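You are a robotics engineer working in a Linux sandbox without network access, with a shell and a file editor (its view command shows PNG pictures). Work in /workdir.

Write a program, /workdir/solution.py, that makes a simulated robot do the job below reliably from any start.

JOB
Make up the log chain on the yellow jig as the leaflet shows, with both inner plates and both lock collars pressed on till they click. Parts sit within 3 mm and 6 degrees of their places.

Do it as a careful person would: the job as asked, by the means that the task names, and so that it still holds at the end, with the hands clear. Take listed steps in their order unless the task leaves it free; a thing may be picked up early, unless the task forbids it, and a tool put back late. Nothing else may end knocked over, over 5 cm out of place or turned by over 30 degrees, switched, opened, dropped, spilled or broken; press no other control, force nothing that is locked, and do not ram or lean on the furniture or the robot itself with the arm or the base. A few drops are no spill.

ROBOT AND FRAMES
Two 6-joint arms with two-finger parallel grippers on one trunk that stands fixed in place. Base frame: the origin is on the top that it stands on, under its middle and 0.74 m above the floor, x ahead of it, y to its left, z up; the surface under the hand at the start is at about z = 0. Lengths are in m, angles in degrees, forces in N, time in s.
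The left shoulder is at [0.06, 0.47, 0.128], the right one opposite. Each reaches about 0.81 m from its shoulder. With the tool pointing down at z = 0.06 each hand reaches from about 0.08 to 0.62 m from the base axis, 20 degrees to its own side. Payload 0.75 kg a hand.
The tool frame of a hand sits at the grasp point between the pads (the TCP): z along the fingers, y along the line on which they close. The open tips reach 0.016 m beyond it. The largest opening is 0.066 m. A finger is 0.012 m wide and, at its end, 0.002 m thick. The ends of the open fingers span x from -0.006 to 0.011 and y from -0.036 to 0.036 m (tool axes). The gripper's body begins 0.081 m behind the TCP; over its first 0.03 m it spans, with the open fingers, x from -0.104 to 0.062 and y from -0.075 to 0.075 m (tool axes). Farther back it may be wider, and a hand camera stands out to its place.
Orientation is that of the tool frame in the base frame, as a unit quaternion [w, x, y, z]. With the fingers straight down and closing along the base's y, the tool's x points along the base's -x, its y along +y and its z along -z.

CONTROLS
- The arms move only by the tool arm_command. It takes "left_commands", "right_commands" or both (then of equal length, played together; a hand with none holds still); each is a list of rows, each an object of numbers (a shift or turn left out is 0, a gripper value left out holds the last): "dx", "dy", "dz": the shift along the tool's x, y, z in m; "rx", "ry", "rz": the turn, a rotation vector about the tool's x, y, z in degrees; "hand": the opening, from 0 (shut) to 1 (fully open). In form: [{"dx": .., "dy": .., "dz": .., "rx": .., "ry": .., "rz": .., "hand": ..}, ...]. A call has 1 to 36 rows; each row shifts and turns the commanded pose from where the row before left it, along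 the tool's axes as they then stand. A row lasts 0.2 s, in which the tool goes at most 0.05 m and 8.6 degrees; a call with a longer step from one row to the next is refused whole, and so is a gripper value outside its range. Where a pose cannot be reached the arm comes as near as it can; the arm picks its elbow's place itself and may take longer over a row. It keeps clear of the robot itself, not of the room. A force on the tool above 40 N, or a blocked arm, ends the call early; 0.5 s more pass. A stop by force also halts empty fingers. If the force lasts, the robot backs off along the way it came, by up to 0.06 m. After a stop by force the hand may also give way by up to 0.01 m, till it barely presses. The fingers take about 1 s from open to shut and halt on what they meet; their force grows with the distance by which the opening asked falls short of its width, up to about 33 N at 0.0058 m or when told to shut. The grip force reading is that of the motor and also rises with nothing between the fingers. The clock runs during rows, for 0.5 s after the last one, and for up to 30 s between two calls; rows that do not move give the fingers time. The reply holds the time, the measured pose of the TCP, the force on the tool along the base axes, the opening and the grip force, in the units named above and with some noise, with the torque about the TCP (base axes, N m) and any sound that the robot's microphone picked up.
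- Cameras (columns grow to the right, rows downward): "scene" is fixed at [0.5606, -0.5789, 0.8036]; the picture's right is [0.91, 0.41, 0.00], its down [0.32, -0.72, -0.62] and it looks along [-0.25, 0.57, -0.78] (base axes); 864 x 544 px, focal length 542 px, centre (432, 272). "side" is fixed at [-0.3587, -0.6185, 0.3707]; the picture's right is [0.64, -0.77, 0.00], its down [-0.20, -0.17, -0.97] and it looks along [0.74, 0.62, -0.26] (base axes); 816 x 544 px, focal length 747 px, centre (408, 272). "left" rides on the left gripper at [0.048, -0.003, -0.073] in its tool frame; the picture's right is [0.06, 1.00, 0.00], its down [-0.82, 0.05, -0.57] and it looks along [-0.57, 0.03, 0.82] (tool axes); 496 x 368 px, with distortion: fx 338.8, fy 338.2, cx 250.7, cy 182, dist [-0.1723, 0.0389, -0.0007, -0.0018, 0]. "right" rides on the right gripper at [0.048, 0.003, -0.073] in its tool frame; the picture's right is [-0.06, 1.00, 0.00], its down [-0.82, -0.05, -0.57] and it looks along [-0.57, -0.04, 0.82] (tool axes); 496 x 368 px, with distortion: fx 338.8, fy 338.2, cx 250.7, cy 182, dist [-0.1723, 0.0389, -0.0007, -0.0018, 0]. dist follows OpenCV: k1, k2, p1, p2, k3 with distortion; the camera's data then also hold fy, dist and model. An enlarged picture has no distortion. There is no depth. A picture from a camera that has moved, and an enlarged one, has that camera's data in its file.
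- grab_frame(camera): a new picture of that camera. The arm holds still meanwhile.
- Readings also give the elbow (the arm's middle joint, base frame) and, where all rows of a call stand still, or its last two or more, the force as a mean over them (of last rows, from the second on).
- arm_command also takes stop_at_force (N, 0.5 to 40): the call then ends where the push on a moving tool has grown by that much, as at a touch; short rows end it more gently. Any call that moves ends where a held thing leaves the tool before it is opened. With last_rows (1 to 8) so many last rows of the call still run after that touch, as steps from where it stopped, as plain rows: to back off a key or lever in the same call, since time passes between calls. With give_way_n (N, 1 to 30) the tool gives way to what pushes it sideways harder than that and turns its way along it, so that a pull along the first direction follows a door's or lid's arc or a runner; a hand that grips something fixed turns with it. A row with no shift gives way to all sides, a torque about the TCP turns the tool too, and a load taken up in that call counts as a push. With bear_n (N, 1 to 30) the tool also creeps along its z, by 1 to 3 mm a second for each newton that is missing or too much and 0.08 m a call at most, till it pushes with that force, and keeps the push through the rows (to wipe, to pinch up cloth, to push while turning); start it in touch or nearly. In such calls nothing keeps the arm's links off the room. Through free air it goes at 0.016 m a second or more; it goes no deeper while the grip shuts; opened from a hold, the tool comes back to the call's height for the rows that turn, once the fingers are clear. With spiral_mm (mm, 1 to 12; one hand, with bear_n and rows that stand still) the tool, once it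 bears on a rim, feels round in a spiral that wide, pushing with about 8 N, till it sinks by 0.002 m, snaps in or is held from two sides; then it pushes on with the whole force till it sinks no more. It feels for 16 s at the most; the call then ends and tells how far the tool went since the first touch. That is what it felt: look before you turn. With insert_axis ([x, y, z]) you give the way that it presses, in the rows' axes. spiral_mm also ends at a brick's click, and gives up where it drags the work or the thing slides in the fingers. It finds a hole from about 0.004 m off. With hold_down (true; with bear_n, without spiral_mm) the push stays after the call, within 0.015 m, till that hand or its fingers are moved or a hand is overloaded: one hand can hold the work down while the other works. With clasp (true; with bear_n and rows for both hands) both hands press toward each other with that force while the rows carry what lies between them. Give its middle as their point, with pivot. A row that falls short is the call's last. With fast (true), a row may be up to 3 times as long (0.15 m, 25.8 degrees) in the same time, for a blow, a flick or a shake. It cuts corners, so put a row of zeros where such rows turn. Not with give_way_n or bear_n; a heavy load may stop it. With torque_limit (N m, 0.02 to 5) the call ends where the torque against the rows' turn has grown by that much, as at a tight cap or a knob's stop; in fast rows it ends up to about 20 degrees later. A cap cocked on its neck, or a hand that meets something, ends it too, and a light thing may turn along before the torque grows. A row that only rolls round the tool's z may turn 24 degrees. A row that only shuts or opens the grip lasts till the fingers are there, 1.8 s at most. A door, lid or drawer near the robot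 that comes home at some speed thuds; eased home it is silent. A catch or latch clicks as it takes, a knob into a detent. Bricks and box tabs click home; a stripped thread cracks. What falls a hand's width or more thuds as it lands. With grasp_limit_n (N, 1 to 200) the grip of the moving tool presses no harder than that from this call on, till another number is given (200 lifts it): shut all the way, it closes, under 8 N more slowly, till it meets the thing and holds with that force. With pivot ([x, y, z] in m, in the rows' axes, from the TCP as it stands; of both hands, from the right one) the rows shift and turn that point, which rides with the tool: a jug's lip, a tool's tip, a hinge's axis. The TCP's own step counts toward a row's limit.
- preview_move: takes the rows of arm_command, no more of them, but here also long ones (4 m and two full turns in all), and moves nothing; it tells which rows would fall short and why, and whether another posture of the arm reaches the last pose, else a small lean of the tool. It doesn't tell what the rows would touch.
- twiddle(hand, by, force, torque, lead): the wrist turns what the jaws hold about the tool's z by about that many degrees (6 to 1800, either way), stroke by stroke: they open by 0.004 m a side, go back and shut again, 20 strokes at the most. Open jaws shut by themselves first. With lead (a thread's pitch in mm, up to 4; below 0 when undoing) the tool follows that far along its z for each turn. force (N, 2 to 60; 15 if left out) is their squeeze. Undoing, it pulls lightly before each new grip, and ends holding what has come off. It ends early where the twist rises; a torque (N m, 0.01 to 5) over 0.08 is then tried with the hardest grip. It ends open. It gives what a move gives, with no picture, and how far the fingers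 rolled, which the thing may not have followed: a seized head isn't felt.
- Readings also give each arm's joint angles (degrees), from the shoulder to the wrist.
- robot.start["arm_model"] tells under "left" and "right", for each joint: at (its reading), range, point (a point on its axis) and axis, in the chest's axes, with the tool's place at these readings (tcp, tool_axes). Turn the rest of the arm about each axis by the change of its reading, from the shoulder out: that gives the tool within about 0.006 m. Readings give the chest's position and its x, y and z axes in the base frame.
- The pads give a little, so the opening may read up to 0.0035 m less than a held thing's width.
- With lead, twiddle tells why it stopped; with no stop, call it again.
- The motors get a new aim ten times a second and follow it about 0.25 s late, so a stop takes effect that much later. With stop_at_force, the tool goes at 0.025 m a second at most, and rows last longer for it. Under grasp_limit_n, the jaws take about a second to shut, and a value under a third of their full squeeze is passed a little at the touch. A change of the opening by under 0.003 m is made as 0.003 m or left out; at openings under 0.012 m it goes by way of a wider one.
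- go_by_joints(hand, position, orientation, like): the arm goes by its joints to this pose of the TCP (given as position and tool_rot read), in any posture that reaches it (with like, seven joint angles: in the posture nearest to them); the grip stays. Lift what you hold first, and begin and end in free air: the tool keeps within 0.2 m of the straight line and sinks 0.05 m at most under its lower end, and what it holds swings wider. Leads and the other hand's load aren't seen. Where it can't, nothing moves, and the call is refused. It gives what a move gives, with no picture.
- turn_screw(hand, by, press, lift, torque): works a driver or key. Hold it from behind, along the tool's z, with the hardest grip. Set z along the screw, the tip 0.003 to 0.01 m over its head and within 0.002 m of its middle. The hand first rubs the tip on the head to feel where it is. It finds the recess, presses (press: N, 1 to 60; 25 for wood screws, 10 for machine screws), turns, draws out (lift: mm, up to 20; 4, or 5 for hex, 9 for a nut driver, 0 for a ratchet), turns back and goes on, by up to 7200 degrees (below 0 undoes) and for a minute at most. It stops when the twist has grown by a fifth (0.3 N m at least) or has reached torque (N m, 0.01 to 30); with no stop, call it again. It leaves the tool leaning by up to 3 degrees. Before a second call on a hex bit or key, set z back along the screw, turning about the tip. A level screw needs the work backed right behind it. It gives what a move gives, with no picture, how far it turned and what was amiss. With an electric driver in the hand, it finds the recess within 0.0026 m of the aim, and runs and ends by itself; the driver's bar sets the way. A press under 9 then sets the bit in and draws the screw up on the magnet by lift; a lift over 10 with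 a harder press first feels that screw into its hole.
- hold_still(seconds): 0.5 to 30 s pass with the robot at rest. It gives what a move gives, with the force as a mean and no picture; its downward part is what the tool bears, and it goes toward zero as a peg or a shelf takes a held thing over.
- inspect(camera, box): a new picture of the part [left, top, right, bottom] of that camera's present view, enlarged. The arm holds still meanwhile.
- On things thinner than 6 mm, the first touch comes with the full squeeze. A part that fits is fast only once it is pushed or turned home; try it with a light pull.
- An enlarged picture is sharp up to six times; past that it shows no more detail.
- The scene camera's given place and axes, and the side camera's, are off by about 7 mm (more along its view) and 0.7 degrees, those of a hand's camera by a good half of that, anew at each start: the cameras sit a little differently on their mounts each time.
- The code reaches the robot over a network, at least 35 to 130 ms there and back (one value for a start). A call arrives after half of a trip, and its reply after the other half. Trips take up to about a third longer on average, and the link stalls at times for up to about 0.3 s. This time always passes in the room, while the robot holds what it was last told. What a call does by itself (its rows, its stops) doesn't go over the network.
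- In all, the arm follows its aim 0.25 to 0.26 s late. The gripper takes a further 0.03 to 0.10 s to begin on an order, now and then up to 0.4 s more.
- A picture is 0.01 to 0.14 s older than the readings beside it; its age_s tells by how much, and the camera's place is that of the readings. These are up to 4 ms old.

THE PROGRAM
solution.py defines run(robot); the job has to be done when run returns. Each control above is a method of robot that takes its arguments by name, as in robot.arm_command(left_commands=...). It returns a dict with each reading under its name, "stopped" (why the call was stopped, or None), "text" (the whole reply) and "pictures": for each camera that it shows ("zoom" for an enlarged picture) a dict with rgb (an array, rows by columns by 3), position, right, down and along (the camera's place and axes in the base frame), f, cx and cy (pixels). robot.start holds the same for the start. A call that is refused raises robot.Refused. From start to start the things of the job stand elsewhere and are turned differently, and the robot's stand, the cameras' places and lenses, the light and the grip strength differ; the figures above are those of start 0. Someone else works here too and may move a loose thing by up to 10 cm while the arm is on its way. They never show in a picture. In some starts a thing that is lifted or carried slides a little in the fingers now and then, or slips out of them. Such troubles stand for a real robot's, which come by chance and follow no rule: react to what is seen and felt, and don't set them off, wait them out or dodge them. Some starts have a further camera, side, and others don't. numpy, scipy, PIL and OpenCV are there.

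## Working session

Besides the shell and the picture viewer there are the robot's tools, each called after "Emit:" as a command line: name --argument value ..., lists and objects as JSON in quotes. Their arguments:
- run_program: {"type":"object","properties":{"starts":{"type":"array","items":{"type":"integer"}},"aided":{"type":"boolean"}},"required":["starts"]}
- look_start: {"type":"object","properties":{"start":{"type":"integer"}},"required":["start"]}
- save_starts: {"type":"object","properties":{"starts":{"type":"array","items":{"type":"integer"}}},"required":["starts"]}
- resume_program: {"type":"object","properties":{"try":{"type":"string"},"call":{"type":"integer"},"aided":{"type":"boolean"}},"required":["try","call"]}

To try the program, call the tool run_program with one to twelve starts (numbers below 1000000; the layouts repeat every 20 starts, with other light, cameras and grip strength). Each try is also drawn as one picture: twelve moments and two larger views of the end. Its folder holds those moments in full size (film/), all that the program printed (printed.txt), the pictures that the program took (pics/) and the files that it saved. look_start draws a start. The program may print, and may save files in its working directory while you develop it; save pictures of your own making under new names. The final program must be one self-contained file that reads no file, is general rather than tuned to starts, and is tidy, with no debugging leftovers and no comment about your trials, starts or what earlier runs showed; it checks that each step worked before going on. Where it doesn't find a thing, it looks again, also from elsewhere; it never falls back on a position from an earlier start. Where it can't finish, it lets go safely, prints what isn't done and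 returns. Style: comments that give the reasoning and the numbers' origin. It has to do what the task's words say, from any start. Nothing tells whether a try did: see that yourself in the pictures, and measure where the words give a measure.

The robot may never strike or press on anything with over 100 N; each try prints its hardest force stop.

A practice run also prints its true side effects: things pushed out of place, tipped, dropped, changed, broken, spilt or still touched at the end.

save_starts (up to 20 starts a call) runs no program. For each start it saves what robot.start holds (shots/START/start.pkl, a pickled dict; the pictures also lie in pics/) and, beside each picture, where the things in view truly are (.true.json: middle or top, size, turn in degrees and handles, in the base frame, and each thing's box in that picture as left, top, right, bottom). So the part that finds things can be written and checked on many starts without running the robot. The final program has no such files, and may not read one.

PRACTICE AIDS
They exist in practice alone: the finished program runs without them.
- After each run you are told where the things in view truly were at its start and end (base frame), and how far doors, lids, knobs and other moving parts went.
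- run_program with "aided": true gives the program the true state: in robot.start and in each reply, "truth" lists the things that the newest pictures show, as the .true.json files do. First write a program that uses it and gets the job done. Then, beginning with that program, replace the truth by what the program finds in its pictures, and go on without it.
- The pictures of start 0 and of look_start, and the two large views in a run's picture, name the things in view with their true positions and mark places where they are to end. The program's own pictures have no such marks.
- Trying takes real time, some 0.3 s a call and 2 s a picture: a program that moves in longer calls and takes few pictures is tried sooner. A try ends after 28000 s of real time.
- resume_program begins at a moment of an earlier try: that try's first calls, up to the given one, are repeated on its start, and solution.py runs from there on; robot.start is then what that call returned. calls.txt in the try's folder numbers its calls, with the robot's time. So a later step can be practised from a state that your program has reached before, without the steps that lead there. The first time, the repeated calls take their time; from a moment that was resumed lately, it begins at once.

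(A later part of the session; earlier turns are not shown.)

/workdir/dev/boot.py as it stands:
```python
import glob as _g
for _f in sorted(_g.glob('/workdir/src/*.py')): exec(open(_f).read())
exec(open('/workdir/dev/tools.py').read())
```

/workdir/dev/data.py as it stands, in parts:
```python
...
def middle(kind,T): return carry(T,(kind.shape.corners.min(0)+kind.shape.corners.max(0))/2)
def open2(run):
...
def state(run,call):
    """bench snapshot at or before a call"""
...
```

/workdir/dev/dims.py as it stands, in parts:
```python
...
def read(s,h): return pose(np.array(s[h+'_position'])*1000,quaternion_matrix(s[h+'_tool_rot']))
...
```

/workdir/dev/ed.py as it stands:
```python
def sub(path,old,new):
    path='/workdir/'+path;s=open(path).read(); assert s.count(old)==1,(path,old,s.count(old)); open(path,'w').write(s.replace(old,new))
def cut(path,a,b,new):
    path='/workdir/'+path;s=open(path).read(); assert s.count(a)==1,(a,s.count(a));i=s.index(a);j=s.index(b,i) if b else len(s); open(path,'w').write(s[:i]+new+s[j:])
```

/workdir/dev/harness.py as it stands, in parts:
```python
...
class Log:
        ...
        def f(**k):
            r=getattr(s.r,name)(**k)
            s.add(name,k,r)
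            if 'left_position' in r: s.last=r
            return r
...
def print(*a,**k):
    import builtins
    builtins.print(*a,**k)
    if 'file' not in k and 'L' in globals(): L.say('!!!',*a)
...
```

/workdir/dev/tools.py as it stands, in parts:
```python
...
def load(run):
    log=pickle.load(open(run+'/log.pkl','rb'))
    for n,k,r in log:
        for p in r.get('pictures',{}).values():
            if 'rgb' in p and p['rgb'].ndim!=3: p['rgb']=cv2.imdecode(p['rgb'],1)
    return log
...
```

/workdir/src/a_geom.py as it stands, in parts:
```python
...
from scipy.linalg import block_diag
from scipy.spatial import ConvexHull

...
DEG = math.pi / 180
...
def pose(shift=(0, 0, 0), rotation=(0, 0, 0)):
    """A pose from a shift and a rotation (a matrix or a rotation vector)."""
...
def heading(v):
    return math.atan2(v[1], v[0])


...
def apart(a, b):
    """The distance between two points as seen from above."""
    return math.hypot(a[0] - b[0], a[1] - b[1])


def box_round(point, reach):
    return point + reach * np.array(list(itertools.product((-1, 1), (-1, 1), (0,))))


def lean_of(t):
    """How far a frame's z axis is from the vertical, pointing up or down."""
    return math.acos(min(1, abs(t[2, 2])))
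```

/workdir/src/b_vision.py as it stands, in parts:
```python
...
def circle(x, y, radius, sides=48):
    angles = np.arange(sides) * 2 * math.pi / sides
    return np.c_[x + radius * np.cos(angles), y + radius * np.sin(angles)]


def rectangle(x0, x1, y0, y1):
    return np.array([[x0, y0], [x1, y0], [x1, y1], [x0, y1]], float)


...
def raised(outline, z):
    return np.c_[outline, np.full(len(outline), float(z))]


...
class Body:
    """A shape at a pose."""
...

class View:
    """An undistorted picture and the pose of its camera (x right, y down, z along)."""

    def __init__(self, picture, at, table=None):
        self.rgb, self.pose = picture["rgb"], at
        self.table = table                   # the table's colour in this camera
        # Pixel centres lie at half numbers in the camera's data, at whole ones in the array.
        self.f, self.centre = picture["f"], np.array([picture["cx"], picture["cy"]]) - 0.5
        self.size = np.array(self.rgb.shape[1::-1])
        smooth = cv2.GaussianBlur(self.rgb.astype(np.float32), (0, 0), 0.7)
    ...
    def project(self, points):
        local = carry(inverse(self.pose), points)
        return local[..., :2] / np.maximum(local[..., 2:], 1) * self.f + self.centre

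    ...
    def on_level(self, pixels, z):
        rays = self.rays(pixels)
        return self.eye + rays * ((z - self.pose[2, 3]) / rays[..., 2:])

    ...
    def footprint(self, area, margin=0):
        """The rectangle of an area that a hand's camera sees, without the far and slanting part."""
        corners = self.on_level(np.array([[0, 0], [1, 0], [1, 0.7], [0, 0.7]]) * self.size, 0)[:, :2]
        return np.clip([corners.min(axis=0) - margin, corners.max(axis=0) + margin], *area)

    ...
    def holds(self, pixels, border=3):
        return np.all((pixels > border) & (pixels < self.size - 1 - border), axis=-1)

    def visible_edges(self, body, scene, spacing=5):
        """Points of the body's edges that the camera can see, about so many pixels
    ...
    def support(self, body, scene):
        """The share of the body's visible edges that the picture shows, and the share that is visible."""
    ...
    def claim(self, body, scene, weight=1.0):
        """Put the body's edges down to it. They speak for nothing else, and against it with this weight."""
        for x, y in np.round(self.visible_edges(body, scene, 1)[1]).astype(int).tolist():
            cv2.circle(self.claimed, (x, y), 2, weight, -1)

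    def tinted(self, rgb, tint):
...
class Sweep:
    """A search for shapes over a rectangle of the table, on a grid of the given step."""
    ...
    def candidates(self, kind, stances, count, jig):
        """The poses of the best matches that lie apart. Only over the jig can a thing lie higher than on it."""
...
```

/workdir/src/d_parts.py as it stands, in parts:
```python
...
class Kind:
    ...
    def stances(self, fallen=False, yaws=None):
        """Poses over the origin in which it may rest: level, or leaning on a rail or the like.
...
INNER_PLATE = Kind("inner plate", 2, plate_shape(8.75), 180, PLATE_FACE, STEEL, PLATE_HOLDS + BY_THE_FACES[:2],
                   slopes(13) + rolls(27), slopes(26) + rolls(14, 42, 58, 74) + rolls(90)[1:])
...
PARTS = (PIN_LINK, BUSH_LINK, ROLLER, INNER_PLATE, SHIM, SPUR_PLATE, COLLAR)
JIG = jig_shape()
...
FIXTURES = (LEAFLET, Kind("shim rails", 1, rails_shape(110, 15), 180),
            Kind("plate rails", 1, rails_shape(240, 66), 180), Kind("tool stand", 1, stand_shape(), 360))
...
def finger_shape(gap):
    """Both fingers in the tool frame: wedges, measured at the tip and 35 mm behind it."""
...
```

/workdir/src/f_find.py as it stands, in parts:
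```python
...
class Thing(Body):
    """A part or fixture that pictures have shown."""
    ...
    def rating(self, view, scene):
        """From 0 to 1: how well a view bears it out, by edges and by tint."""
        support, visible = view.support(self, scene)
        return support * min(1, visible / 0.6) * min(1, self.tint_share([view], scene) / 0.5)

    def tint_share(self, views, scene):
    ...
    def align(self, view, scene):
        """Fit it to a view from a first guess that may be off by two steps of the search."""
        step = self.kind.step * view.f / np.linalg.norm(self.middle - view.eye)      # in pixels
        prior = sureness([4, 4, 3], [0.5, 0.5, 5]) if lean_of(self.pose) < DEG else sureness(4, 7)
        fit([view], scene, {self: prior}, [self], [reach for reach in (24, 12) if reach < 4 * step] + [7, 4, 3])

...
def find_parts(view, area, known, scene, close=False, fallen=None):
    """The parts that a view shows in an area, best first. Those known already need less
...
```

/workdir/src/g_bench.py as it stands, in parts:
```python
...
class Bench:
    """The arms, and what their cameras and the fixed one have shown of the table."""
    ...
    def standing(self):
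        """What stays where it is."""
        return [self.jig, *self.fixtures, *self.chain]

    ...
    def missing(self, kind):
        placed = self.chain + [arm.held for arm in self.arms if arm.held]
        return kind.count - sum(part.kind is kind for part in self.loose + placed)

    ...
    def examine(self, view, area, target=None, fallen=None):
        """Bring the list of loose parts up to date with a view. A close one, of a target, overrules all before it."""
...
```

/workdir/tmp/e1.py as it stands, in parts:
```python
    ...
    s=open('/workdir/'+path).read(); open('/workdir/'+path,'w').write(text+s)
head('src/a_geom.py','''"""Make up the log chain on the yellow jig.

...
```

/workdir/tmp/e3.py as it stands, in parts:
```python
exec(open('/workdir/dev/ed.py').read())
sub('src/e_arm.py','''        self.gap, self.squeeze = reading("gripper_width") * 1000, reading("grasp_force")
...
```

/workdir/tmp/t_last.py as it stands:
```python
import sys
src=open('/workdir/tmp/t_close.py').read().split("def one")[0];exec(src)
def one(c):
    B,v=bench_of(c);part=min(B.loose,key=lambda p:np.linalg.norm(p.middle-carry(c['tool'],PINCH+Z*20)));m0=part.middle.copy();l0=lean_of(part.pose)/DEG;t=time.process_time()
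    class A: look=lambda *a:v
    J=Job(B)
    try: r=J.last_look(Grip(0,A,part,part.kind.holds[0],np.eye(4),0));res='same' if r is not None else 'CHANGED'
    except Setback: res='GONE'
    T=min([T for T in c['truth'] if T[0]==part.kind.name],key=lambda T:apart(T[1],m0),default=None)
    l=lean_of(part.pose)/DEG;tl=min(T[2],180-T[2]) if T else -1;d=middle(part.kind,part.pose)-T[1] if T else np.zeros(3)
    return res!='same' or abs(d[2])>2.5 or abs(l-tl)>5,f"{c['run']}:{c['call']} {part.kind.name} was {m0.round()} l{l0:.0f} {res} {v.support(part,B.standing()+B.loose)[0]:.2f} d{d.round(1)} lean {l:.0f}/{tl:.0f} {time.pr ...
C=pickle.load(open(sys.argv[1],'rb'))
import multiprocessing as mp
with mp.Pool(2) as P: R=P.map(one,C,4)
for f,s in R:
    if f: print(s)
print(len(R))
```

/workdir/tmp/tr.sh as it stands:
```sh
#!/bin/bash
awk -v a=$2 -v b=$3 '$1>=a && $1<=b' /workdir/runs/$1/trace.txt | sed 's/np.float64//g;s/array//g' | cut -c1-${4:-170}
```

View /workdir/tmp/a.png

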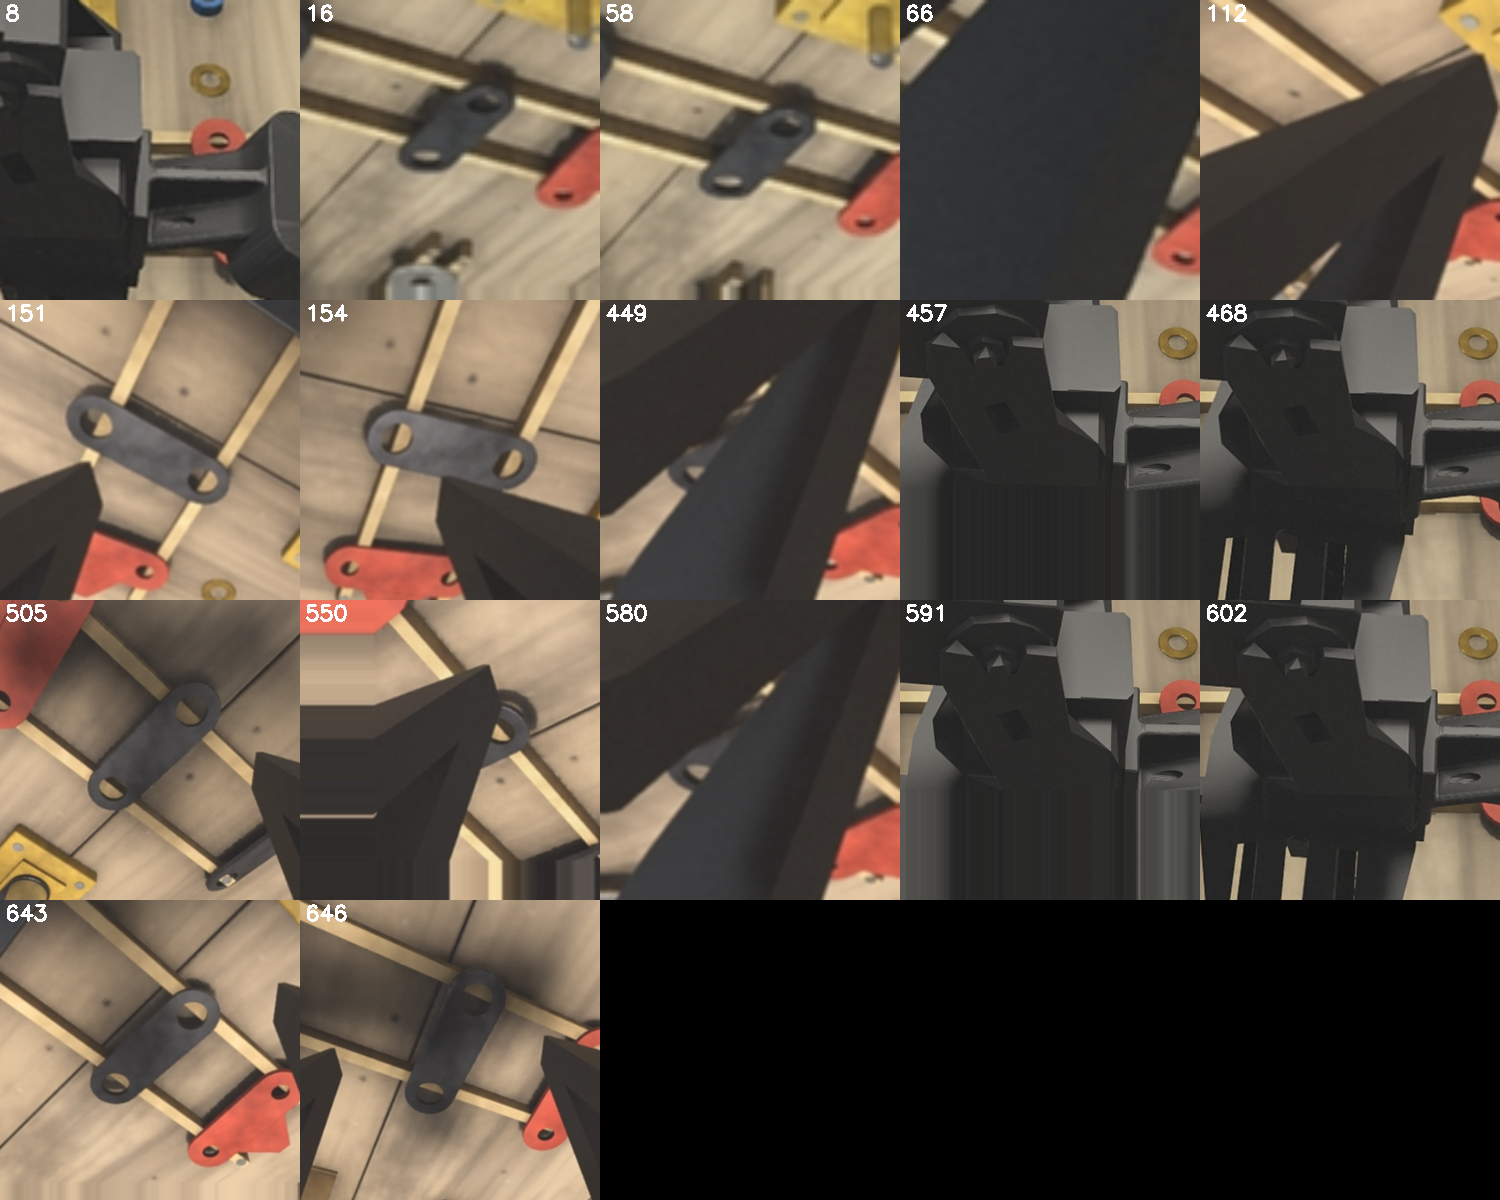

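```bash
cd /workdir && cat > tmp/t_139b.py <<'EOF'
exec(open('/workdir/dev/boot.py').read());exec(open('dev/data.py').read())
run='runs/028_start139'
log,notes,V,jig=open2(run)
B=state(run,441);B0=state(run,200)
pt=np.array([393,-242,14.])
for i in (151,154,505,643):
    v=V[i];b=B0 if i<200 else B
    scene=b.standing() if i>200 else [b.jig,*b.fixtures]
    area=v.footprint(b.area) if i<200 else np.clip(box_round(v.on_level(v.size/2,0),85)[[0,3],:2],*b.area)
    print(i,'area',area.ravel().round())
    k=INNER_PLATE
    sw=Sweep(v,area,k.step,26*k.step)
    C=list(sw.candidates(k,k.stances(i>200),4 if i<200 else 8,b.jig))
    v.claimed[:]=0
    for body in scene: v.claim(body,scene,1 if body.shape in (kind.shape for kind in FIXTURES) else 0.15)
    for at in C:
        t=Thing(k,at);m=t.middle.round();l=round(lean_of(at)/DEG);y=round(heading(at[:3,0])/DEG);t.align(v,scene)
        print('   ',m,'lean',l,'yaw',y,'->',t.middle.round(),round(lean_of(t.pose)/DEG),'%.2f'%t.rating(v,scene))
    t=Thing(INNER_PLATE,pose((393,-242,12),Z*(heading(B.jig.pose[:3,0]))));t.align(v,scene);print('   true',t.middle.round(),'%.2f'%t.rating(v,scene))
    print('   found',[(p.kind.name,p.middle.round(),round(p.score,2)) for p in find_parts(v,area,[],scene,False,k if i>200 else None)])
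for n in notes:
    if n[1]=='loose' and (n[0]<170 or 500<n[0]<512): print(n[0],[(p[0][:5],p[1][:3,3].round().tolist(),round(p[2],2),round(p[3],2)) for p in n[2] if p[0] in('inner plate','spur plate')])
EOF
OPENBLAS_NUM_THREADS=1 python3 tmp/t_139b.py 2>&1 | sed 's/np.float64//g' | cut -c1-250
```

```text
151 area [ 136. -419.  600.  229.]
    [ 401. -244.    2.] lean 0 yaw 96 -> [ 399. -242.    4.] 0 0.44
    [ 376. -121.   13.] lean 13 yaw 12 -> [ 376. -121.   13.] 16 0.00
    [236. -54.   9.] lean 27 yaw 96 -> [234. -52.  10.] 20 0.31
    [ 591. -129.    2.] lean 0 yaw 96 -> [ 592. -126.    3.] 0 0.00
   true [ 394. -241.   14.] 0.53
   found [('shim', array([ 470., -148.,    1.]), 0.81), ('lock collar', array([470., -86.,   6.]), 0.76), ('roller', array([519.,  -2.,  13.]), 0.68), ('roller', array([239., -96.,  12.]), 0.67)]
154 area [ 271. -443.  600.   79.]
    [ 394. -241.   14.] lean 0 yaw 96 -> [ 393. -241.   13.] 0 0.49
    [ 419. -256.   14.] lean 0 yaw 6 -> [ 422. -257.   14.] 0 0.15
    [ 486. -231.    2.] lean 0 yaw 102 -> [ 486. -232.    2.] 0 0.00
    [ 511. -238.    2.] lean 0 yaw 54 -> [ 511. -238.    2.] 0 0.14
   true [ 393. -241.   13.] 0.48
   found [('spur plate', array([ 484., -232.,    4.]), 0.5)]
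505 area [ 301. -315.  471. -145.]
    [ 361. -185.   23.] lean 26 yaw 102 -> [ 363. -183.   20.] 26 0.24
    [ 401. -238.   35.] lean 26 yaw 102 -> [ 398. -237.   30.] 25 0.24
    [ 374. -230.    2.] lean 0 yaw 66 -> [ 375. -232.   -0.] 0 0.21
    [ 439. -173.    6.] lean 14 yaw 36 -> [ 440. -173.    4.] 19 0.33
    [ 384. -143.   35.] lean 26 yaw 174 -> [ 384. -143.   35.] 24 0.00
    [ 354. -158.    2.] lean 0 yaw 84 -> [ 353. -158.    1.] 0 0.19
    [ 321. -193.    2.] lean 0 yaw 0 -> [ 322. -190.   -0.] 0 0.14
   true [ 393. -242.   15.] 0.52
   found [('shim', array([ 469., -155.,   12.]), 0.75)]
643 area [ 288. -302.  458. -132.]
    [ 388. -235.   21.] lean 27 yaw 96 -> [ 383. -234.   29.] 25 0.38
    [ 420. -232.   23.] lean 26 yaw 102 -> [ 421. -232.   23.] 25 0.12
    [ 413. -217.   35.] lean 26 yaw 114 -> [ 412. -217.   34.] 23 0.14
    [ 390. -132.   21.] lean 27 yaw 96 -> [ 389. -134.   20.] 29 0.08
    [ 375. -137.   48.] lean 0 yaw 90 -> [ 377. -138.   49.] 0 0.12
    [ 428. -210.    2.] lean 0 yaw 174 -> [ 430. -214.    2.] 0 0.17
    [ 300. -250.    6.] lean 14 yaw 60 -> [ 301. -249.    8.] 10 0.10
    [ 395. -250.    9.] lean 27 yaw 96 -> [ 399. -246.    2.] 19 0.59
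   true [ 393. -241.   15.] 0.60
   found [('inner plate', array([ 399., -246.,    2.]), 0.59)]
501 [('inner', [279.0, -245.0, 14.0], 0.64, (0.89)), ('spur ', [484.0, -232.0, 2.0], 0.55, 0.2)]
505 [('inner', [279.0, -245.0, 14.0], 0.64, (0.89)), ('spur ', [477.0, -236.0, 12.0], 0.8, 0.6)]
510 [('inner', [279.0, -245.0, 14.0], 0.64, (0.89)), ('spur ', [477.0, -236.0, 12.0], 0.8, 0.6)]
```

```bash
cd /workdir && ls runs/028_start139 | grep -v state_; ls tmp/*.py | tr '\n' ' '; ls shots | tr '\n' ' '; cat > tmp/t_sv0.py <<'EOF'
exec(open('/workdir/dev/boot.py').read());exec(open('dev/data.py').read())
for run in sorted(glob.glob('runs/02[4678]_start*')):
    n=min(int(f.split('_')[-1][:-4]) for f in glob.glob(run+'/state_*.pkl'))
    B=state(run,n)
    miss=[(k.name,B.missing(k)) for k in PARTS if B.missing(k)]
    weak=[(p.kind.name,round(float(p.score),2),round(float(p.evidence),2)) for p in B.loose if p.evidence<0.35]
    if miss or weak: print(run,miss,weak)
EOF
OPENBLAS_NUM_THREADS=1 python3 tmp/t_sv0.py
```

```text
calls.txt
film
film.png
log.pkl
notes.pkl
pics
printed.txt
solution.py
trace.txt
tmp/an1.py tmp/d1.py tmp/d2.py tmp/d3.py tmp/d4.py tmp/d5.py tmp/d6.py tmp/d7.py tmp/d_close.py tmp/d_close2.py tmp/d_close3.py tmp/d_ver.py tmp/e1.py tmp/e2.py tmp/e3.py tmp/e4.py tmp/e5.py tmp/e6.py tmp/e7.py tmp/f.py tmp/j.py tmp/j2.py tmp/k1.py tmp/k2.py tmp/k3.py tmp/k4.py tmp/k5.py tmp/m.py tmp/mk_close.py tmp/mk_hand.py tmp/mk_last.py tmp/mk_ver.py tmp/mont.py tmp/r.py tmp/res.py tmp/t.py tmp/t1.py tmp/t2.py tmp/t22.py tmp/t22b.py tmp/t22c.py tmp/t3.py tmp/t4.py tmp/t5.py tmp/t6.py tmp/t7.py tmp/t8.py tmp/t_110.py tmp/t_110b.py tmp/t_111.py tmp/t_111b.py tmp/t_111c.py tmp/t_112.py tmp/t_133.py tmp/t_139.py tmp/t_139b.py tmp/t_43.py tmp/t_aim.py tmp/t_al2.py tmp/t_align.py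 tmp/t_c2.py tmp/t_close.py tmp/t_d1.py tmp/t_draw.py tmp/t_drops.py tmp/t_far.py tmp/t_free.py tmp/t_free2.py tmp/t_g.py tmp/t_h1.py tmp/t_last.py tmp/t_lean.py tmp/t_near.py tmp/t_reach.py tmp/t_res.py tmp/t_s2.py tmp/t_shim.py tmp/t_side.py tmp/t_stop.py tmp/t_ver.py tmp/t_ver2.py tmp/t_walls.py tmp/t_x.py tmp/v1.py tmp/w1.py tmp/w2.py tmp/w3.py 0 1 10 11 12 13 14 15 16 17 18 19 2 3 4 5 6 7 8 9 runs/024_start100 [] [('roller', 0.82, 0.3), ('inner plate', 0.56, 0.28), ('spur plate', 0.81, 0.2)]
runs/024_start101 [] [('spur plate', 0.65, 0.08)]
runs/024_start103 [] [('bush link', 0.53, 0.22)]
runs/024_start105 [] [('roller', 0.59, 0.3)]
runs/024_start110 [('lock collar', 1)] []
runs/024_start111 [('shim', 1)] []
runs/026_start113 [] [('spur plate', 0.72, 0.23)]
runs/026_start115 [('lock collar', 1)] [('bush link', 0.59, 0.29), ('inner plate', 0.62, 0.22)]
runs/026_start116 [] [('bush link', 0.72, 0.32), ('inner plate', 0.57, 0.31)]
runs/026_start117 [('inner plate', 1)] []
runs/026_start118 [('spur plate', 1)] []
runs/027_start122 [] [('shim', 0.75, 0.35), ('bush link', 0.6, 0.23)]
runs/027_start126 [('bush link', 1)] []
runs/027_start128 [] [('spur plate', 0.67, 0.07)]
runs/027_start129 [('spur plate', 1)] [('inner plate', 0.67, 0.23)]
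runs/027_start130 [('lock collar', 1)] []
runs/027_start131 [('shim', 1)] []
runs/028_start135 [('lock collar', 1)] []
runs/028_start138 [] [('spur plate', 0.51, 0.11)]
runs/028_start139 [('inner plate', 1)] [('spur plate', 0.55, 0.2)]
runs/028_start140 [('spur plate', 1)] []
runs/028_start144 [] [('inner plate', 0.52, 0.12)]
```

```bash
cd /workdir && cat > tmp/mk_sv.py <<'EOF'
exec(open('/workdir/dev/boot.py').read());exec(open('dev/data.py').read())
out=[]
for run in sorted(glob.glob('runs/02[4678]_start*')):
    n0=min(int(f.split('_')[-1][:-4]) for f in glob.glob(run+'/state_*.pkl'))
    B=state(run,n0)
    log=pickle.load(open(run+'/log.pkl','rb'));notes=pickle.load(open(run+'/notes.pkl','rb'))
    tab={n[2]:n[5] for n in notes if n[1]=='errors'};st=B.scene.table
    hand=[]
    for e in [n for n in notes if n[1]=='errors']:
        for n in notes:
            if n[1]=='look' and n[2]==e[2] and e[0]<n[0]<=n0:
                hand.append((n[0],log[n[0]][2]['pictures']['zoom'],n[3],tab[n[2]],n[4],n[5]))
    last=max(h[0] for h in hand)
    scene=[(n[0],log[n[0]][2]['pictures']['zoom'],n[2],st) for n in notes if n[1]=='scene' and last<n[0]<=n0]
    truth=[]
    for n in notes:
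        if n[1]=='loose':
            for k,p,s,e in n[2]:
                if s>1 and not any(k==t[0] and apart(p[:3,3],t[1][:3,3])<25 for t in truth): truth.append((k,p))
    tiles=[]
    for tile in B.tiles():
        px=B.scene.project(np.vstack([raised(rectangle(*(tile + [[-30], [30]]).T.ravel()), z) for z in (0, 50)]))
        box=np.clip([px.min(axis=0),px.max(axis=0)],0,B.scene.size)
        if (box[1]-box[0]).min()>50: tiles.append(tile)
    assert len(tiles)==len(scene),(run,len(tiles),len(scene))
    out.append(dict(run=run[5:],jig=B.jig.pose,fix=[(f.kind.name,f.pose) for f in B.fixtures],area=B.area,sh=[a.linkage.shoulder for a in B.arms],hand=hand,scene=scene,tiles=tiles,truth=truth))
    del log
pickle.dump(out,open('tmp/sv.pkl','wb'));print(len(out),[len(o['hand']) for o in out])
EOF
OPENBLAS_NUM_THREADS=1 python3 tmp/mk_sv.py; ls -la tmp/sv.pkl
cat > tmp/t_sv.py <<'EOF'
import sys,time,types
exec(open('/workdir/dev/boot.py').read());exec(open('dev/data.py').read())
K={k.name:k for k in PARTS+FIXTURES}
def setup(c):
    B=Bench.__new__(Bench);B.arms=[types.SimpleNamespace(held=None,linkage=types.SimpleNamespace(shoulder=s)) for s in c['sh']]
    B.jig=Body(JIG,c['jig']);B.fixtures=[Thing(K[k],p) for k,p in c['fix']];B.chain=[];B.loose=[];B.area=c['area']
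    dec=lambda p:dict(p,rgb=cv2.imdecode(p['rgb'],1))
    VV=[]
    for (i,p,at,t),tile in zip(c['scene'],c['tiles']): VV.append((i,View(dec(p),at,t),tile))
    for i,p,at,t,tool,gap in c['hand']:
        v=View(dec(p),at,t);v.blinds=[Body(finger_shape(round(gap,1)),tool)];VV.append((i,v,v.footprint(B.area)))
    return B,VV
def one(j):
    c=C[j];B,VV=setup(c);t=time.process_time()
    for i,v,a in VV: B.examine(v,a)
    t=time.process_time()-t
    ok=lambda p:any(k==p.kind.name and apart(T[:3,3],p.pose[:3,3])<16 for k,T in c['truth'])
    miss=[k.name for k in PARTS if B.missing(k)]
    odd=[(p.kind.name,p.middle.round().tolist(),round(float(p.score),2),round(float(p.evidence),2)) for p in B.loose if not ok(p)]
    return c['run'],miss,odd,t,[(p.kind.name,p.pose,float(p.evidence)) for p in B.loose]
C=pickle.load(open('tmp/sv.pkl','rb'))
if __name__=='__main__':
    J=[j for j,c in enumerate(C) if len(sys.argv)<3 or any(a in c['run'] for a in sys.argv[2:])]
    import multiprocessing as mp
    with mp.Pool(2) as P: R=P.map(one,J,1)
    for r in R:
        if r[1] or r[2]: print(*r[:3])
    print('missing',sum(len(r[1]) for r in R),'odd',sum(len(r[2]) for r in R),'weak',sum(p[2]<0.35 for r in R for p in r[4]),'cpu %.1f'%np.mean([r[3] for r in R]))
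    pickle.dump(R,open('tmp/sv_%s.pkl'%sys.argv[1],'wb'))
EOF
time OPENBLAS_NUM_THREADS=1 timeout 560 python3 tmp/t_sv.py base
```

```text
Traceback (most recent call last):
  File "/workdir/tmp/mk_sv.py", line 25, in <module>
    assert len(tiles)==len(scene),(run,len(tiles),len(scene))
           ^^^^^^^^^^^^^^^^^^^^^^
AssertionError: ('runs/026_start105', 8, 9)
ls: cannot access 'tmp/sv.pkl': No such file or directory
Traceback (most recent call last):
  File "/workdir/tmp/t_sv.py", line 21, in <module>
    C=pickle.load(open('tmp/sv.pkl','rb'))
                  ~~~~^^^^^^^^^^^^^^^^^^^
FileNotFoundError: [Errno 2] No such file or directory: 'tmp/sv.pkl'

real	0m0.352s
user	0m0.318s
sys	0m0.031s
```

```bash
cd /workdir && sed -i 's/    assert len(tiles)==len(scene).*/    scene=scene[-len(tiles):]/' tmp/mk_sv.py && OPENBLAS_NUM_THREADS=1 python3 tmp/mk_sv.py; ls -la tmp/sv.pkl
```

```text
48 [14, 14, 14, 14, 14, 14, 14, 14, 14, 14, 14, 14, 14, 14, 14, 14, 14, 14, 14, 14, 14, 14, 14, 14, 14, 14, 14, 14, 14, 14, 14, 14, 14, 14, 14, 14, 14, 14, 14, 14, 14, 14, 14, 14, 14, 14, 14, 14]
-rw-r--r-- 1 agent agent 397442177 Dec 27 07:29 tmp/sv.pkl
```

```bash
cd /workdir && time OPENBLAS_NUM_THREADS=1 python3 tmp/t_sv.py base 2>&1 | cut -c1-220
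```

```text
Still running in the background as job /tmp/bash_jobs.1000/8417db2a8777 (pid 12609).
```

```bash
cat /tmp/bash_jobs.1000/8417db2a8777/stdout /tmp/bash_jobs.1000/8417db2a8777/stderr
```

```text
024_start100 [] [('pin link', [271.0, 250.0, 29.0], 0.75, 0.9), ('spur plate', [405.0, -240.0, 4.0], 0.81, 0.4), ('roller', [236.0, 166.0, 9.0], 0.82, 0.3)]
024_start105 [] [('inner plate', [291.0, -195.0, 13.0], 0.78, 2.31), ('pin link', [243.0, 289.0, 31.0], 0.79, 0.58), ('roller', [124.0, 42.0, 11.0], 0.79, 0.37)]
024_start110 ['lock collar'] [('spur plate', [420.0, -255.0, 16.0], 0.79, 1.28), ('shim', [553.0, 224.0, 1.0], 0.8, 0.79)]
024_start111 [] [('bush link', [458.0, 215.0, 14.0], 0.74, 1.6), ('lock collar', [389.0, -323.0, 5.0], 0.82, 1.57), ('roller', [143.0, 250.0, 11.0], 0.74, 1.15), ('shim', [473.0, 125.0, 10.0], 0.63, 0.41)]
026_start105 [] [('inner plate', [290.0, -195.0, 13.0], 0.78, 1.72), ('pin link', [243.0, 289.0, 31.0], 0.79, 0.57), ('roller', [124.0, 42.0, 11.0], 0.8, 0.38)]
026_start115 ['lock collar'] []
026_start117 ['inner plate'] []
026_start118 ['spur plate'] []
027_start122 [] [('roller', [179.0, 45.0, 10.0], 0.69, 1.22)]
027_start126 ['bush link'] []
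027_start129 ['spur plate'] [('inner plate', [188.0, 323.0, 10.0], 0.67, 0.23)]
027_start130 ['lock collar'] []
027_start131 ['shim'] []
028_start135 ['lock collar'] []
028_start139 ['inner plate'] []
028_start140 ['spur plate'] []
missing 11 odd 17 weak 17 cpu 35.0

real	14m18.037s
user	28m5.864s
sys	0m2.544s
```

```bash
cd /workdir && cat > tmp/t_sv2.py <<'EOF'
import sys;sys.argv=sys.argv[:1]
src=open('/workdir/tmp/t_sv.py').read().split("if __name__")[0];exec(src)
R=pickle.load(open('tmp/sv_base.pkl','rb'))
ims=[]
for c,r in zip(C,R):
    for name in r[1]:
        T=[T for k,T in c['truth'] if k==name and not any(p[0]==name and apart(p[1][:3,3],T[:3,3])<16 for p in r[4])]
        if not T: print(c['run'],name,'no truth');continue
        B,VV=setup(c);k=K[name];print(c['run'],name,T[0][:3,3].round(),round(lean_of(T[0])/DEG));best=(0,None)
        for i,v,a in VV:
            t=Thing(k,T[0]);m=t.middle
            if not v.holds(v.project(m),10): continue
            sc=B.standing();v.claimed[:]=0;t.align(v,sc);r0=t.rating(v,sc)
            for body in sc: v.claim(body,sc,1 if body.shape in (kind.shape for kind in FIXTURES) else 0.15)
            r1=t.rating(v,sc);s,vis=v.support(t,sc)
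            if max(r0,s)<0.4: continue
            inside=np.all((m[:2]>a[0])&(m[:2]<a[1]))
            cand=[]
            if inside:
                for at in Sweep(v,a,k.step,26*k.step).candidates(k,k.stances(False),k.count+2,B.jig):
                    g=Thing(k,at)
                    if apart(g.middle,m)<25: g.align(v,sc);cand.append(((g.middle-t.middle).round().tolist(),round(g.rating(v,sc),2)))
            print('    ',i,'hand' if v.blinds else 'scene','d',round(np.linalg.norm(v.eye-m)),'free %.2f claimed %.2f vis %.2f tint %.2f'%(r0,r1,vis,t.tint_share([v],sc)),'in' if inside else 'OUT',cand)
            if r0>best[0]:
                cc=v.project(m);rr=int(70*v.f/np.linalg.norm(v.eye-m));im=cv2.resize(cv2.getRectSubPix(v.rgb,(2*rr,2*rr),tuple(map(float,cc))),(240,240));cv2.putText(im,c['run'][-3:]+' %d'%i,(5,20),0,0.6,(255,255,255),2);best=(r0,im)
        if best[1] is not None: ims.append(best[1])
ims+=[ims[0]*0]*(-len(ims)%5)
cv2.imwrite('tmp/a.png',np.vstack([np.hstack(ims[i:i+5]) for i in range(0,len(ims),5)])[...,::-1])
EOF
OPENBLAS_NUM_THREADS=1 python3 tmp/t_sv2.py 2>&1 | sed 's/np.float64//g' | cut -c1-200
```

```text
024_start110 lock collar no truth
026_start115 lock collar [ 341. -231.   -0.] 0
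026_start117 inner plate [ 293. -217.   12.] 0
     53 hand d 518 free 0.43 claimed 0.19 vis 0.86 tint 1.00 in [([7.0, -19.0, -12.0], (0.24))]
     117 hand d 306 free 0.72 claimed 0.60 vis 0.91 tint 1.00 in [([0.0, 7.0, -0.0], 0.22)]
     126 hand d 277 free 0.73 claimed 0.63 vis 1.00 tint 1.00 in []
     130 hand d 303 free 0.78 claimed 0.66 vis 0.62 tint 1.00 in [([13.0, 0.0, -2.0], 0.36)]
     139 hand d 345 free 0.74 claimed 0.45 vis 0.75 tint 1.00 in [([3.0, 3.0, -9.0], (0.45)), ([0.0, -11.0, -2.0], 0.26)]
     144 hand d 346 free 0.75 claimed 0.61 vis 0.65 tint 1.00 in []
026_start118 spur plate [ 443. -201.   12.] 0
     52 hand d 568 free 0.62 claimed 0.38 vis 1.00 tint 1.00 in [([-1.0, 1.0, 1.0], 0.38)]
     56 hand d 573 free 0.58 claimed 0.32 vis 0.72 tint 1.00 in [([-14.0, -8.0, -15.0], (0.17))]
     111 hand d 339 free 0.72 claimed 0.47 vis 0.85 tint 1.00 in [([9.0, 3.0, -10.0], 0.43), ([-0.0, -0.0, 1.0], 0.47)]
     114 hand d 338 free 0.54 claimed 0.32 vis 0.50 tint 1.00 in [([6.0, 6.0, -10.0], (0.27)), ([15.0, -11.0, -1.0], 0.17)]
     124 hand d 419 free 0.74 claimed 0.42 vis 1.00 tint 1.00 in [([10.0, 6.0, -12.0], 0.5), ([-1.0, -0.0, 1.0], 0.42), ([-22.0, -7.0, -2.0], (0.12))]
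027_start126 bush link [100. 266.   0.] 0
     58 hand d 322 free 0.71 claimed 0.71 vis 1.00 tint 1.00 in []
027_start129 spur plate [ 438. -196.   12.] 0
     38 hand d 561 free 0.45 claimed 0.16 vis 1.00 tint 1.00 in [([-1.0, 1.0, 1.0], 0.16)]
     40 hand d 562 free 0.48 claimed 0.26 vis 0.54 tint 1.00 in [([17.0, 10.0, 1.0], 0.1)]
     83 hand d 336 free 0.67 claimed 0.45 vis 1.00 tint 1.00 in [([7.0, 2.0, -9.0], 0.4), ([-3.0, -2.0, -0.0], 0.3)]
     85 hand d 337 free 0.54 claimed 0.38 vis 0.45 tint 1.00 in [([6.0, 6.0, -11.0], (0.37)), ([15.0, -12.0, -3.0], 0.18)]
     93 hand d 420 free 0.66 claimed 0.45 vis 1.00 tint 1.00 in [([8.0, 6.0, -11.0], 0.46), ([-3.0, -3.0, -0.0], 0.3)]
027_start130 lock collar [383. -70.   0.] 0
     130 scene d 1377 free 0.48 claimed 0.48 vis 1.00 tint 0.44 OUT []
     134 scene d 1377 free 0.46 claimed 0.46 vis 1.00 tint 0.44 OUT []
     135 scene d 1377 free 0.43 claimed 0.43 vis 1.00 tint 0.44 in [([-8.0, 3.0, -1.0], (0.04)), ([1.0, 1.0, -1.0], (0.44))]
     137 scene d 1377 free 0.42 claimed 0.42 vis 1.00 tint 0.44 OUT []
     40 hand d 456 free 0.07 claimed 0.07 vis 1.00 tint 0.06 in [([-5.0, -2.0, -0.0], (0.0))]
     43 hand d 454 free 0.24 claimed 0.24 vis 0.62 tint 0.19 in [([-2.0, 3.0, -3.0], (0.29))]
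     100 hand d 388 free 0.18 claimed 0.18 vis 1.00 tint 0.19 in [([-1.0, -1.0, 1.0], (0.19)), ([-0.0, 5.0, -1.0], (0.16))]
     105 hand d 365 free 0.41 claimed 0.41 vis 1.00 tint 0.44 in [([-9.0, 2.0, -2.0], (0.0)), ([-10.0, -0.0, 1.0], (0.05))]
     121 hand d 467 free 0.44 claimed 0.44 vis 1.00 tint 0.44 in [([-7.0, 3.0, 0.0], (0.0)), ([0.0, 1.0, -1.0], (0.44))]
027_start131 shim [476. 135.  10.] 53
     135 scene d 1021 free 0.53 claimed 0.34 vis 0.92 tint 1.00 OUT []
     139 scene d 1021 free 0.56 claimed 0.40 vis 0.92 tint 1.00 in []
     50 hand d 471 free 0.53 claimed 0.30 vis 0.88 tint 0.69 in []
     89 hand d 547 free 0.81 claimed 0.54 vis 0.75 tint 0.67 in []
     94 hand d 534 free 0.77 claimed 0.50 vis 0.72 tint 0.67 in []
028_start135 lock collar [ 336. -227.   -0.] 0
028_start139 inner plate [ 393. -242.   12.] 0
     58 hand d 575 free 0.54 claimed 0.23 vis 1.00 tint 1.00 in []
     151 hand d 306 free 0.72 claimed 0.52 vis 1.00 tint 1.00 in [([6.0, -1.0, -10.0], 0.44)]
     154 hand d 301 free 0.75 claimed 0.48 vis 0.83 tint 1.00 in [([0.0, 0.0, -0.0], 0.49)]
     164 hand d 379 free 0.70 claimed 0.41 vis 1.00 tint 1.00 in [([6.0, 4.0, -10.0], 0.35)]
028_start140 spur plate [ 419. -271.   12.] 0
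     34 hand d 608 free 0.60 claimed 0.26 vis 1.00 tint 1.00 in [([0.0, -0.0, 0.0], 0.27)]
     84 hand d 320 free 0.77 claimed 0.56 vis 0.67 tint 1.00 in [([8.0, 2.0, -12.0], (0.34)), ([-4.0, -6.0, -14.0], 0.24)]
     87 hand d 302 free 0.76 claimed 0.50 vis 0.76 tint 1.00 in [([0.0, 0.0, -0.0], 0.5), ([19.0, -2.0, -11.0], 0.23)]
     95 hand d 385 free 0.75 claimed 0.45 vis 1.00 tint 1.00 in [([8.0, 3.0, -11.0], 0.44), ([-7.0, -1.0, -14.0], 0.26)]
```

```bash
cd /workdir && grep -n "claimed" src/*.py dev/*.py tmp/t_close.py tmp/t_ver.py tmp/t_last.py | cut -c1-170; ls -la tmp/*.pkl | awk '{print $5,$9}'; ls tmp/close_all* 
```

```text
src/b_vision.py:201:        self.claimed = np.zeros(self.rgb.shape[:2], np.float32)      # edges that are accounted for
src/b_vision.py:305:        claimed = self.claimed[tuple(np.round(pixels).astype(int).T[::-1])]
src/b_vision.py:306:        hits *= claimed == 0
src/b_vision.py:309:        counts = np.bincount(directions, np.where(claimed, claimed, 1), 4) + len(hits) / 100
src/b_vision.py:315:            cv2.circle(self.claimed, (x, y), 2, weight, -1)
src/f_find.py:220:    view.claimed[:] = 0
dev/harness.py:56:    bench.scene.gx=bench.scene.gy=None;bench.scene.rgb=None;bench.scene.claimed=None
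67141074 tmp/close1.pkl
107074027 tmp/close2.pkl
398268120 tmp/hand1.pkl
83548294 tmp/items.pkl
99234 tmp/jig0.pkl
169958 tmp/jig1.pkl
170643 tmp/jig2.pkl
41125586 tmp/last1.pkl
7467055 tmp/rows0.pkl
6235518 tmp/rows1.pkl
4667 tmp/scene_true.pkl
397442177 tmp/sv.pkl
124653 tmp/sv_base.pkl
48635901 tmp/ver1.pkl
tmp/close_all.txt
```

```bash
cd /workdir && cp -r src old/src_028 && (time OPENBLAS_NUM_THREADS=1 python3 tmp/t_close.py tmp/close2.pkl > tmp/close2_base.txt; cp tmp/close_all.txt tmp/close2_base_all.txt) 2>&1 | grep real; wc -l tmp/close2_base.txt; tail -1 tmp/close2_base.txt
```

```text
real	4m31.199s
17 tmp/close2_base.txt
456 cpu mean 1.2
```

```bash
cd /workdir && cat > tmp/e4.py <<'EOF'
exec(open('/workdir/dev/ed.py').read())
sub('src/a_geom.py','import ConvexHull','import ConvexHull, cKDTree')
sub('src/b_vision.py','''        self.claimed = np.zeros(self.rgb.shape[:2], np.float32)      # edges that are accounted for
''','''        self.claims = Claims()
''')
sub('src/b_vision.py','''        claimed = self.claimed[tuple(np.round(pixels).astype(int).T[::-1])]
''','''        claimed = self.claims.weights_at(pixels, normals)
''')
sub('src/b_vision.py','''        for x, y in np.round(self.visible_edges(body, scene, 1)[1]).astype(int).tolist():
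            cv2.circle(self.claimed, (x, y), 2, weight, -1)
''','''        self.claims.add(*self.visible_edges(body, scene, 1)[1:3], weight)
''')
sub('src/b_vision.py','''class View:
''','''class Claims:
    """The edges of a picture that are accounted for, each with a weight."""

    def __init__(self):
        self.tree, self.weights = cKDTree(np.empty((0, 4))), []

    @staticmethod
    def marks(pixels, normals):
        """Edge points as vectors that lie 1 apart at 2.6 pixels or at 40 degrees, so a crossing edge is another one."""
        doubled = (normals @ (1, 1j)) ** 2 / (2 * math.sin(40 * DEG))
        return np.c_[pixels / 2.6, doubled.real, doubled.imag]

    def add(self, pixels, normals, weight):
        self.tree = cKDTree(np.vstack([self.tree.data, self.marks(pixels, normals)]))
        self.weights = np.r_[self.weights, np.full(len(pixels), weight)]

    def weights_at(self, pixels, normals):
        """Zero where no edge is claimed."""
        return np.r_[self.weights, 0][self.tree.query(self.marks(pixels, normals), distance_upper_bound=1)[1]]


class View:
''')
sub('src/f_find.py','view.claimed[:] = 0','view.claims = Claims()')
sub('dev/harness.py','bench.scene.claimed=None','bench.scene.claims=None')
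sub('tmp/t_sv2.py','v.claimed[:]=0','v.claims=Claims()')
EOF
python3 tmp/e4.py; sed -i 's/v.claimed\[:\]=0/v.claims=Claims()/' tmp/t_139b.py;  OPENBLAS_NUM_THREADS=1 python3 tmp/t_sv2.py 2>&1 | sed 's/np.float64//g' | cut -c1-170 | grep -v "scene d 1377\|free 0.[012]"
```

```text
024_start110 lock collar no truth
026_start115 lock collar [ 341. -231.   -0.] 0
026_start117 inner plate [ 293. -217.   12.] 0
     53 hand d 518 free 0.43 claimed 0.31 vis 0.86 tint 1.00 in [([7.0, -19.0, -12.0], (0.25))]
     117 hand d 306 free 0.72 claimed 0.68 vis 0.91 tint 1.00 in [([0.0, 7.0, -0.0], 0.25)]
     126 hand d 277 free 0.73 claimed 0.70 vis 1.00 tint 1.00 in []
     130 hand d 303 free 0.78 claimed 0.77 vis 0.62 tint 1.00 in [([13.0, 0.0, -2.0], 0.37)]
     139 hand d 345 free 0.74 claimed 0.64 vis 0.75 tint 1.00 in [([3.0, 3.0, -9.0], (0.52)), ([0.0, -11.0, -2.0], 0.36)]
     144 hand d 346 free 0.75 claimed 0.72 vis 0.65 tint 1.00 in []
026_start118 spur plate [ 443. -201.   12.] 0
     52 hand d 568 free 0.62 claimed 0.50 vis 1.00 tint 1.00 in [([-1.0, 1.0, 1.0], 0.5)]
     56 hand d 573 free 0.58 claimed 0.46 vis 0.72 tint 1.00 in [([-14.0, -8.0, -15.0], (0.18))]
     111 hand d 339 free 0.72 claimed 0.61 vis 0.85 tint 1.00 in [([9.0, 3.0, -10.0], 0.47), ([-0.0, -0.0, 1.0], 0.61)]
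     114 hand d 338 free 0.54 claimed 0.50 vis 0.50 tint 1.00 in [([6.0, 6.0, -10.0], (0.31)), ([15.0, -11.0, -1.0], 0.34)]
     124 hand d 419 free 0.74 claimed 0.62 vis 1.00 tint 1.00 in [([10.0, 6.0, -12.0], 0.56), ([-1.0, -0.0, 1.0], 0.62), ([-22.0, -7.0, -2.0], (0.16))]
027_start126 bush link [100. 266.   0.] 0
     58 hand d 322 free 0.71 claimed 0.71 vis 1.00 tint 1.00 in []
027_start129 spur plate [ 438. -196.   12.] 0
     38 hand d 561 free 0.45 claimed 0.30 vis 1.00 tint 1.00 in [([-1.0, 1.0, 1.0], 0.32)]
     40 hand d 562 free 0.48 claimed 0.36 vis 0.54 tint 1.00 in [([17.0, 10.0, 1.0], 0.16)]
     83 hand d 336 free 0.67 claimed 0.57 vis 1.00 tint 1.00 in [([7.0, 2.0, -9.0], 0.48), ([-3.0, -2.0, -0.0], 0.34)]
     85 hand d 337 free 0.54 claimed 0.45 vis 0.45 tint 1.00 in [([6.0, 6.0, -11.0], (0.37)), ([15.0, -12.0, -3.0], 0.23)]
     93 hand d 420 free 0.66 claimed 0.54 vis 1.00 tint 1.00 in [([8.0, 6.0, -11.0], 0.52), ([-3.0, -3.0, -0.0], 0.36)]
027_start130 lock collar [383. -70.   0.] 0
     105 hand d 365 free 0.41 claimed 0.41 vis 1.00 tint 0.44 in [([-9.0, 2.0, -2.0], (0.0)), ([-10.0, -0.0, 1.0], (0.05))]
     121 hand d 467 free 0.44 claimed 0.44 vis 1.00 tint 0.44 in [([-7.0, 3.0, 0.0], (0.0)), ([0.0, 1.0, -1.0], (0.44))]
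027_start131 shim [476. 135.  10.] 53
     135 scene d 1021 free 0.53 claimed 0.42 vis 0.92 tint 1.00 OUT []
     139 scene d 1021 free 0.56 claimed 0.53 vis 0.92 tint 1.00 in []
     50 hand d 471 free 0.53 claimed 0.41 vis 0.88 tint 0.69 in []
     89 hand d 547 free 0.81 claimed 0.61 vis 0.75 tint 0.67 in []
     94 hand d 534 free 0.77 claimed 0.51 vis 0.72 tint 0.67 in []
028_start135 lock collar [ 336. -227.   -0.] 0
028_start139 inner plate [ 393. -242.   12.] 0
     58 hand d 575 free 0.54 claimed 0.44 vis 1.00 tint 1.00 in []
     151 hand d 306 free 0.72 claimed 0.66 vis 1.00 tint 1.00 in [([6.0, -1.0, -10.0], 0.54)]
     154 hand d 301 free 0.75 claimed 0.63 vis 0.83 tint 1.00 in [([0.0, 0.0, -0.0], 0.63)]
     164 hand d 379 free 0.70 claimed 0.57 vis 1.00 tint 1.00 in [([6.0, 4.0, -10.0], 0.51)]
028_start140 spur plate [ 419. -271.   12.] 0
     34 hand d 608 free 0.60 claimed 0.44 vis 1.00 tint 1.00 in [([0.0, -0.0, 0.0], 0.42)]
     84 hand d 320 free 0.77 claimed 0.72 vis 0.67 tint 1.00 in [([8.0, 2.0, -12.0], (0.35)), ([-4.0, -6.0, -14.0], 0.27)]
     87 hand d 302 free 0.76 claimed 0.66 vis 0.76 tint 1.00 in [([0.0, 0.0, -0.0], 0.66), ([19.0, -2.0, -11.0], 0.24)]
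     95 hand d 385 free 0.75 claimed 0.63 vis 1.00 tint 1.00 in [([8.0, 3.0, -11.0], 0.52), ([-7.0, -1.0, -14.0], 0.29)]
```

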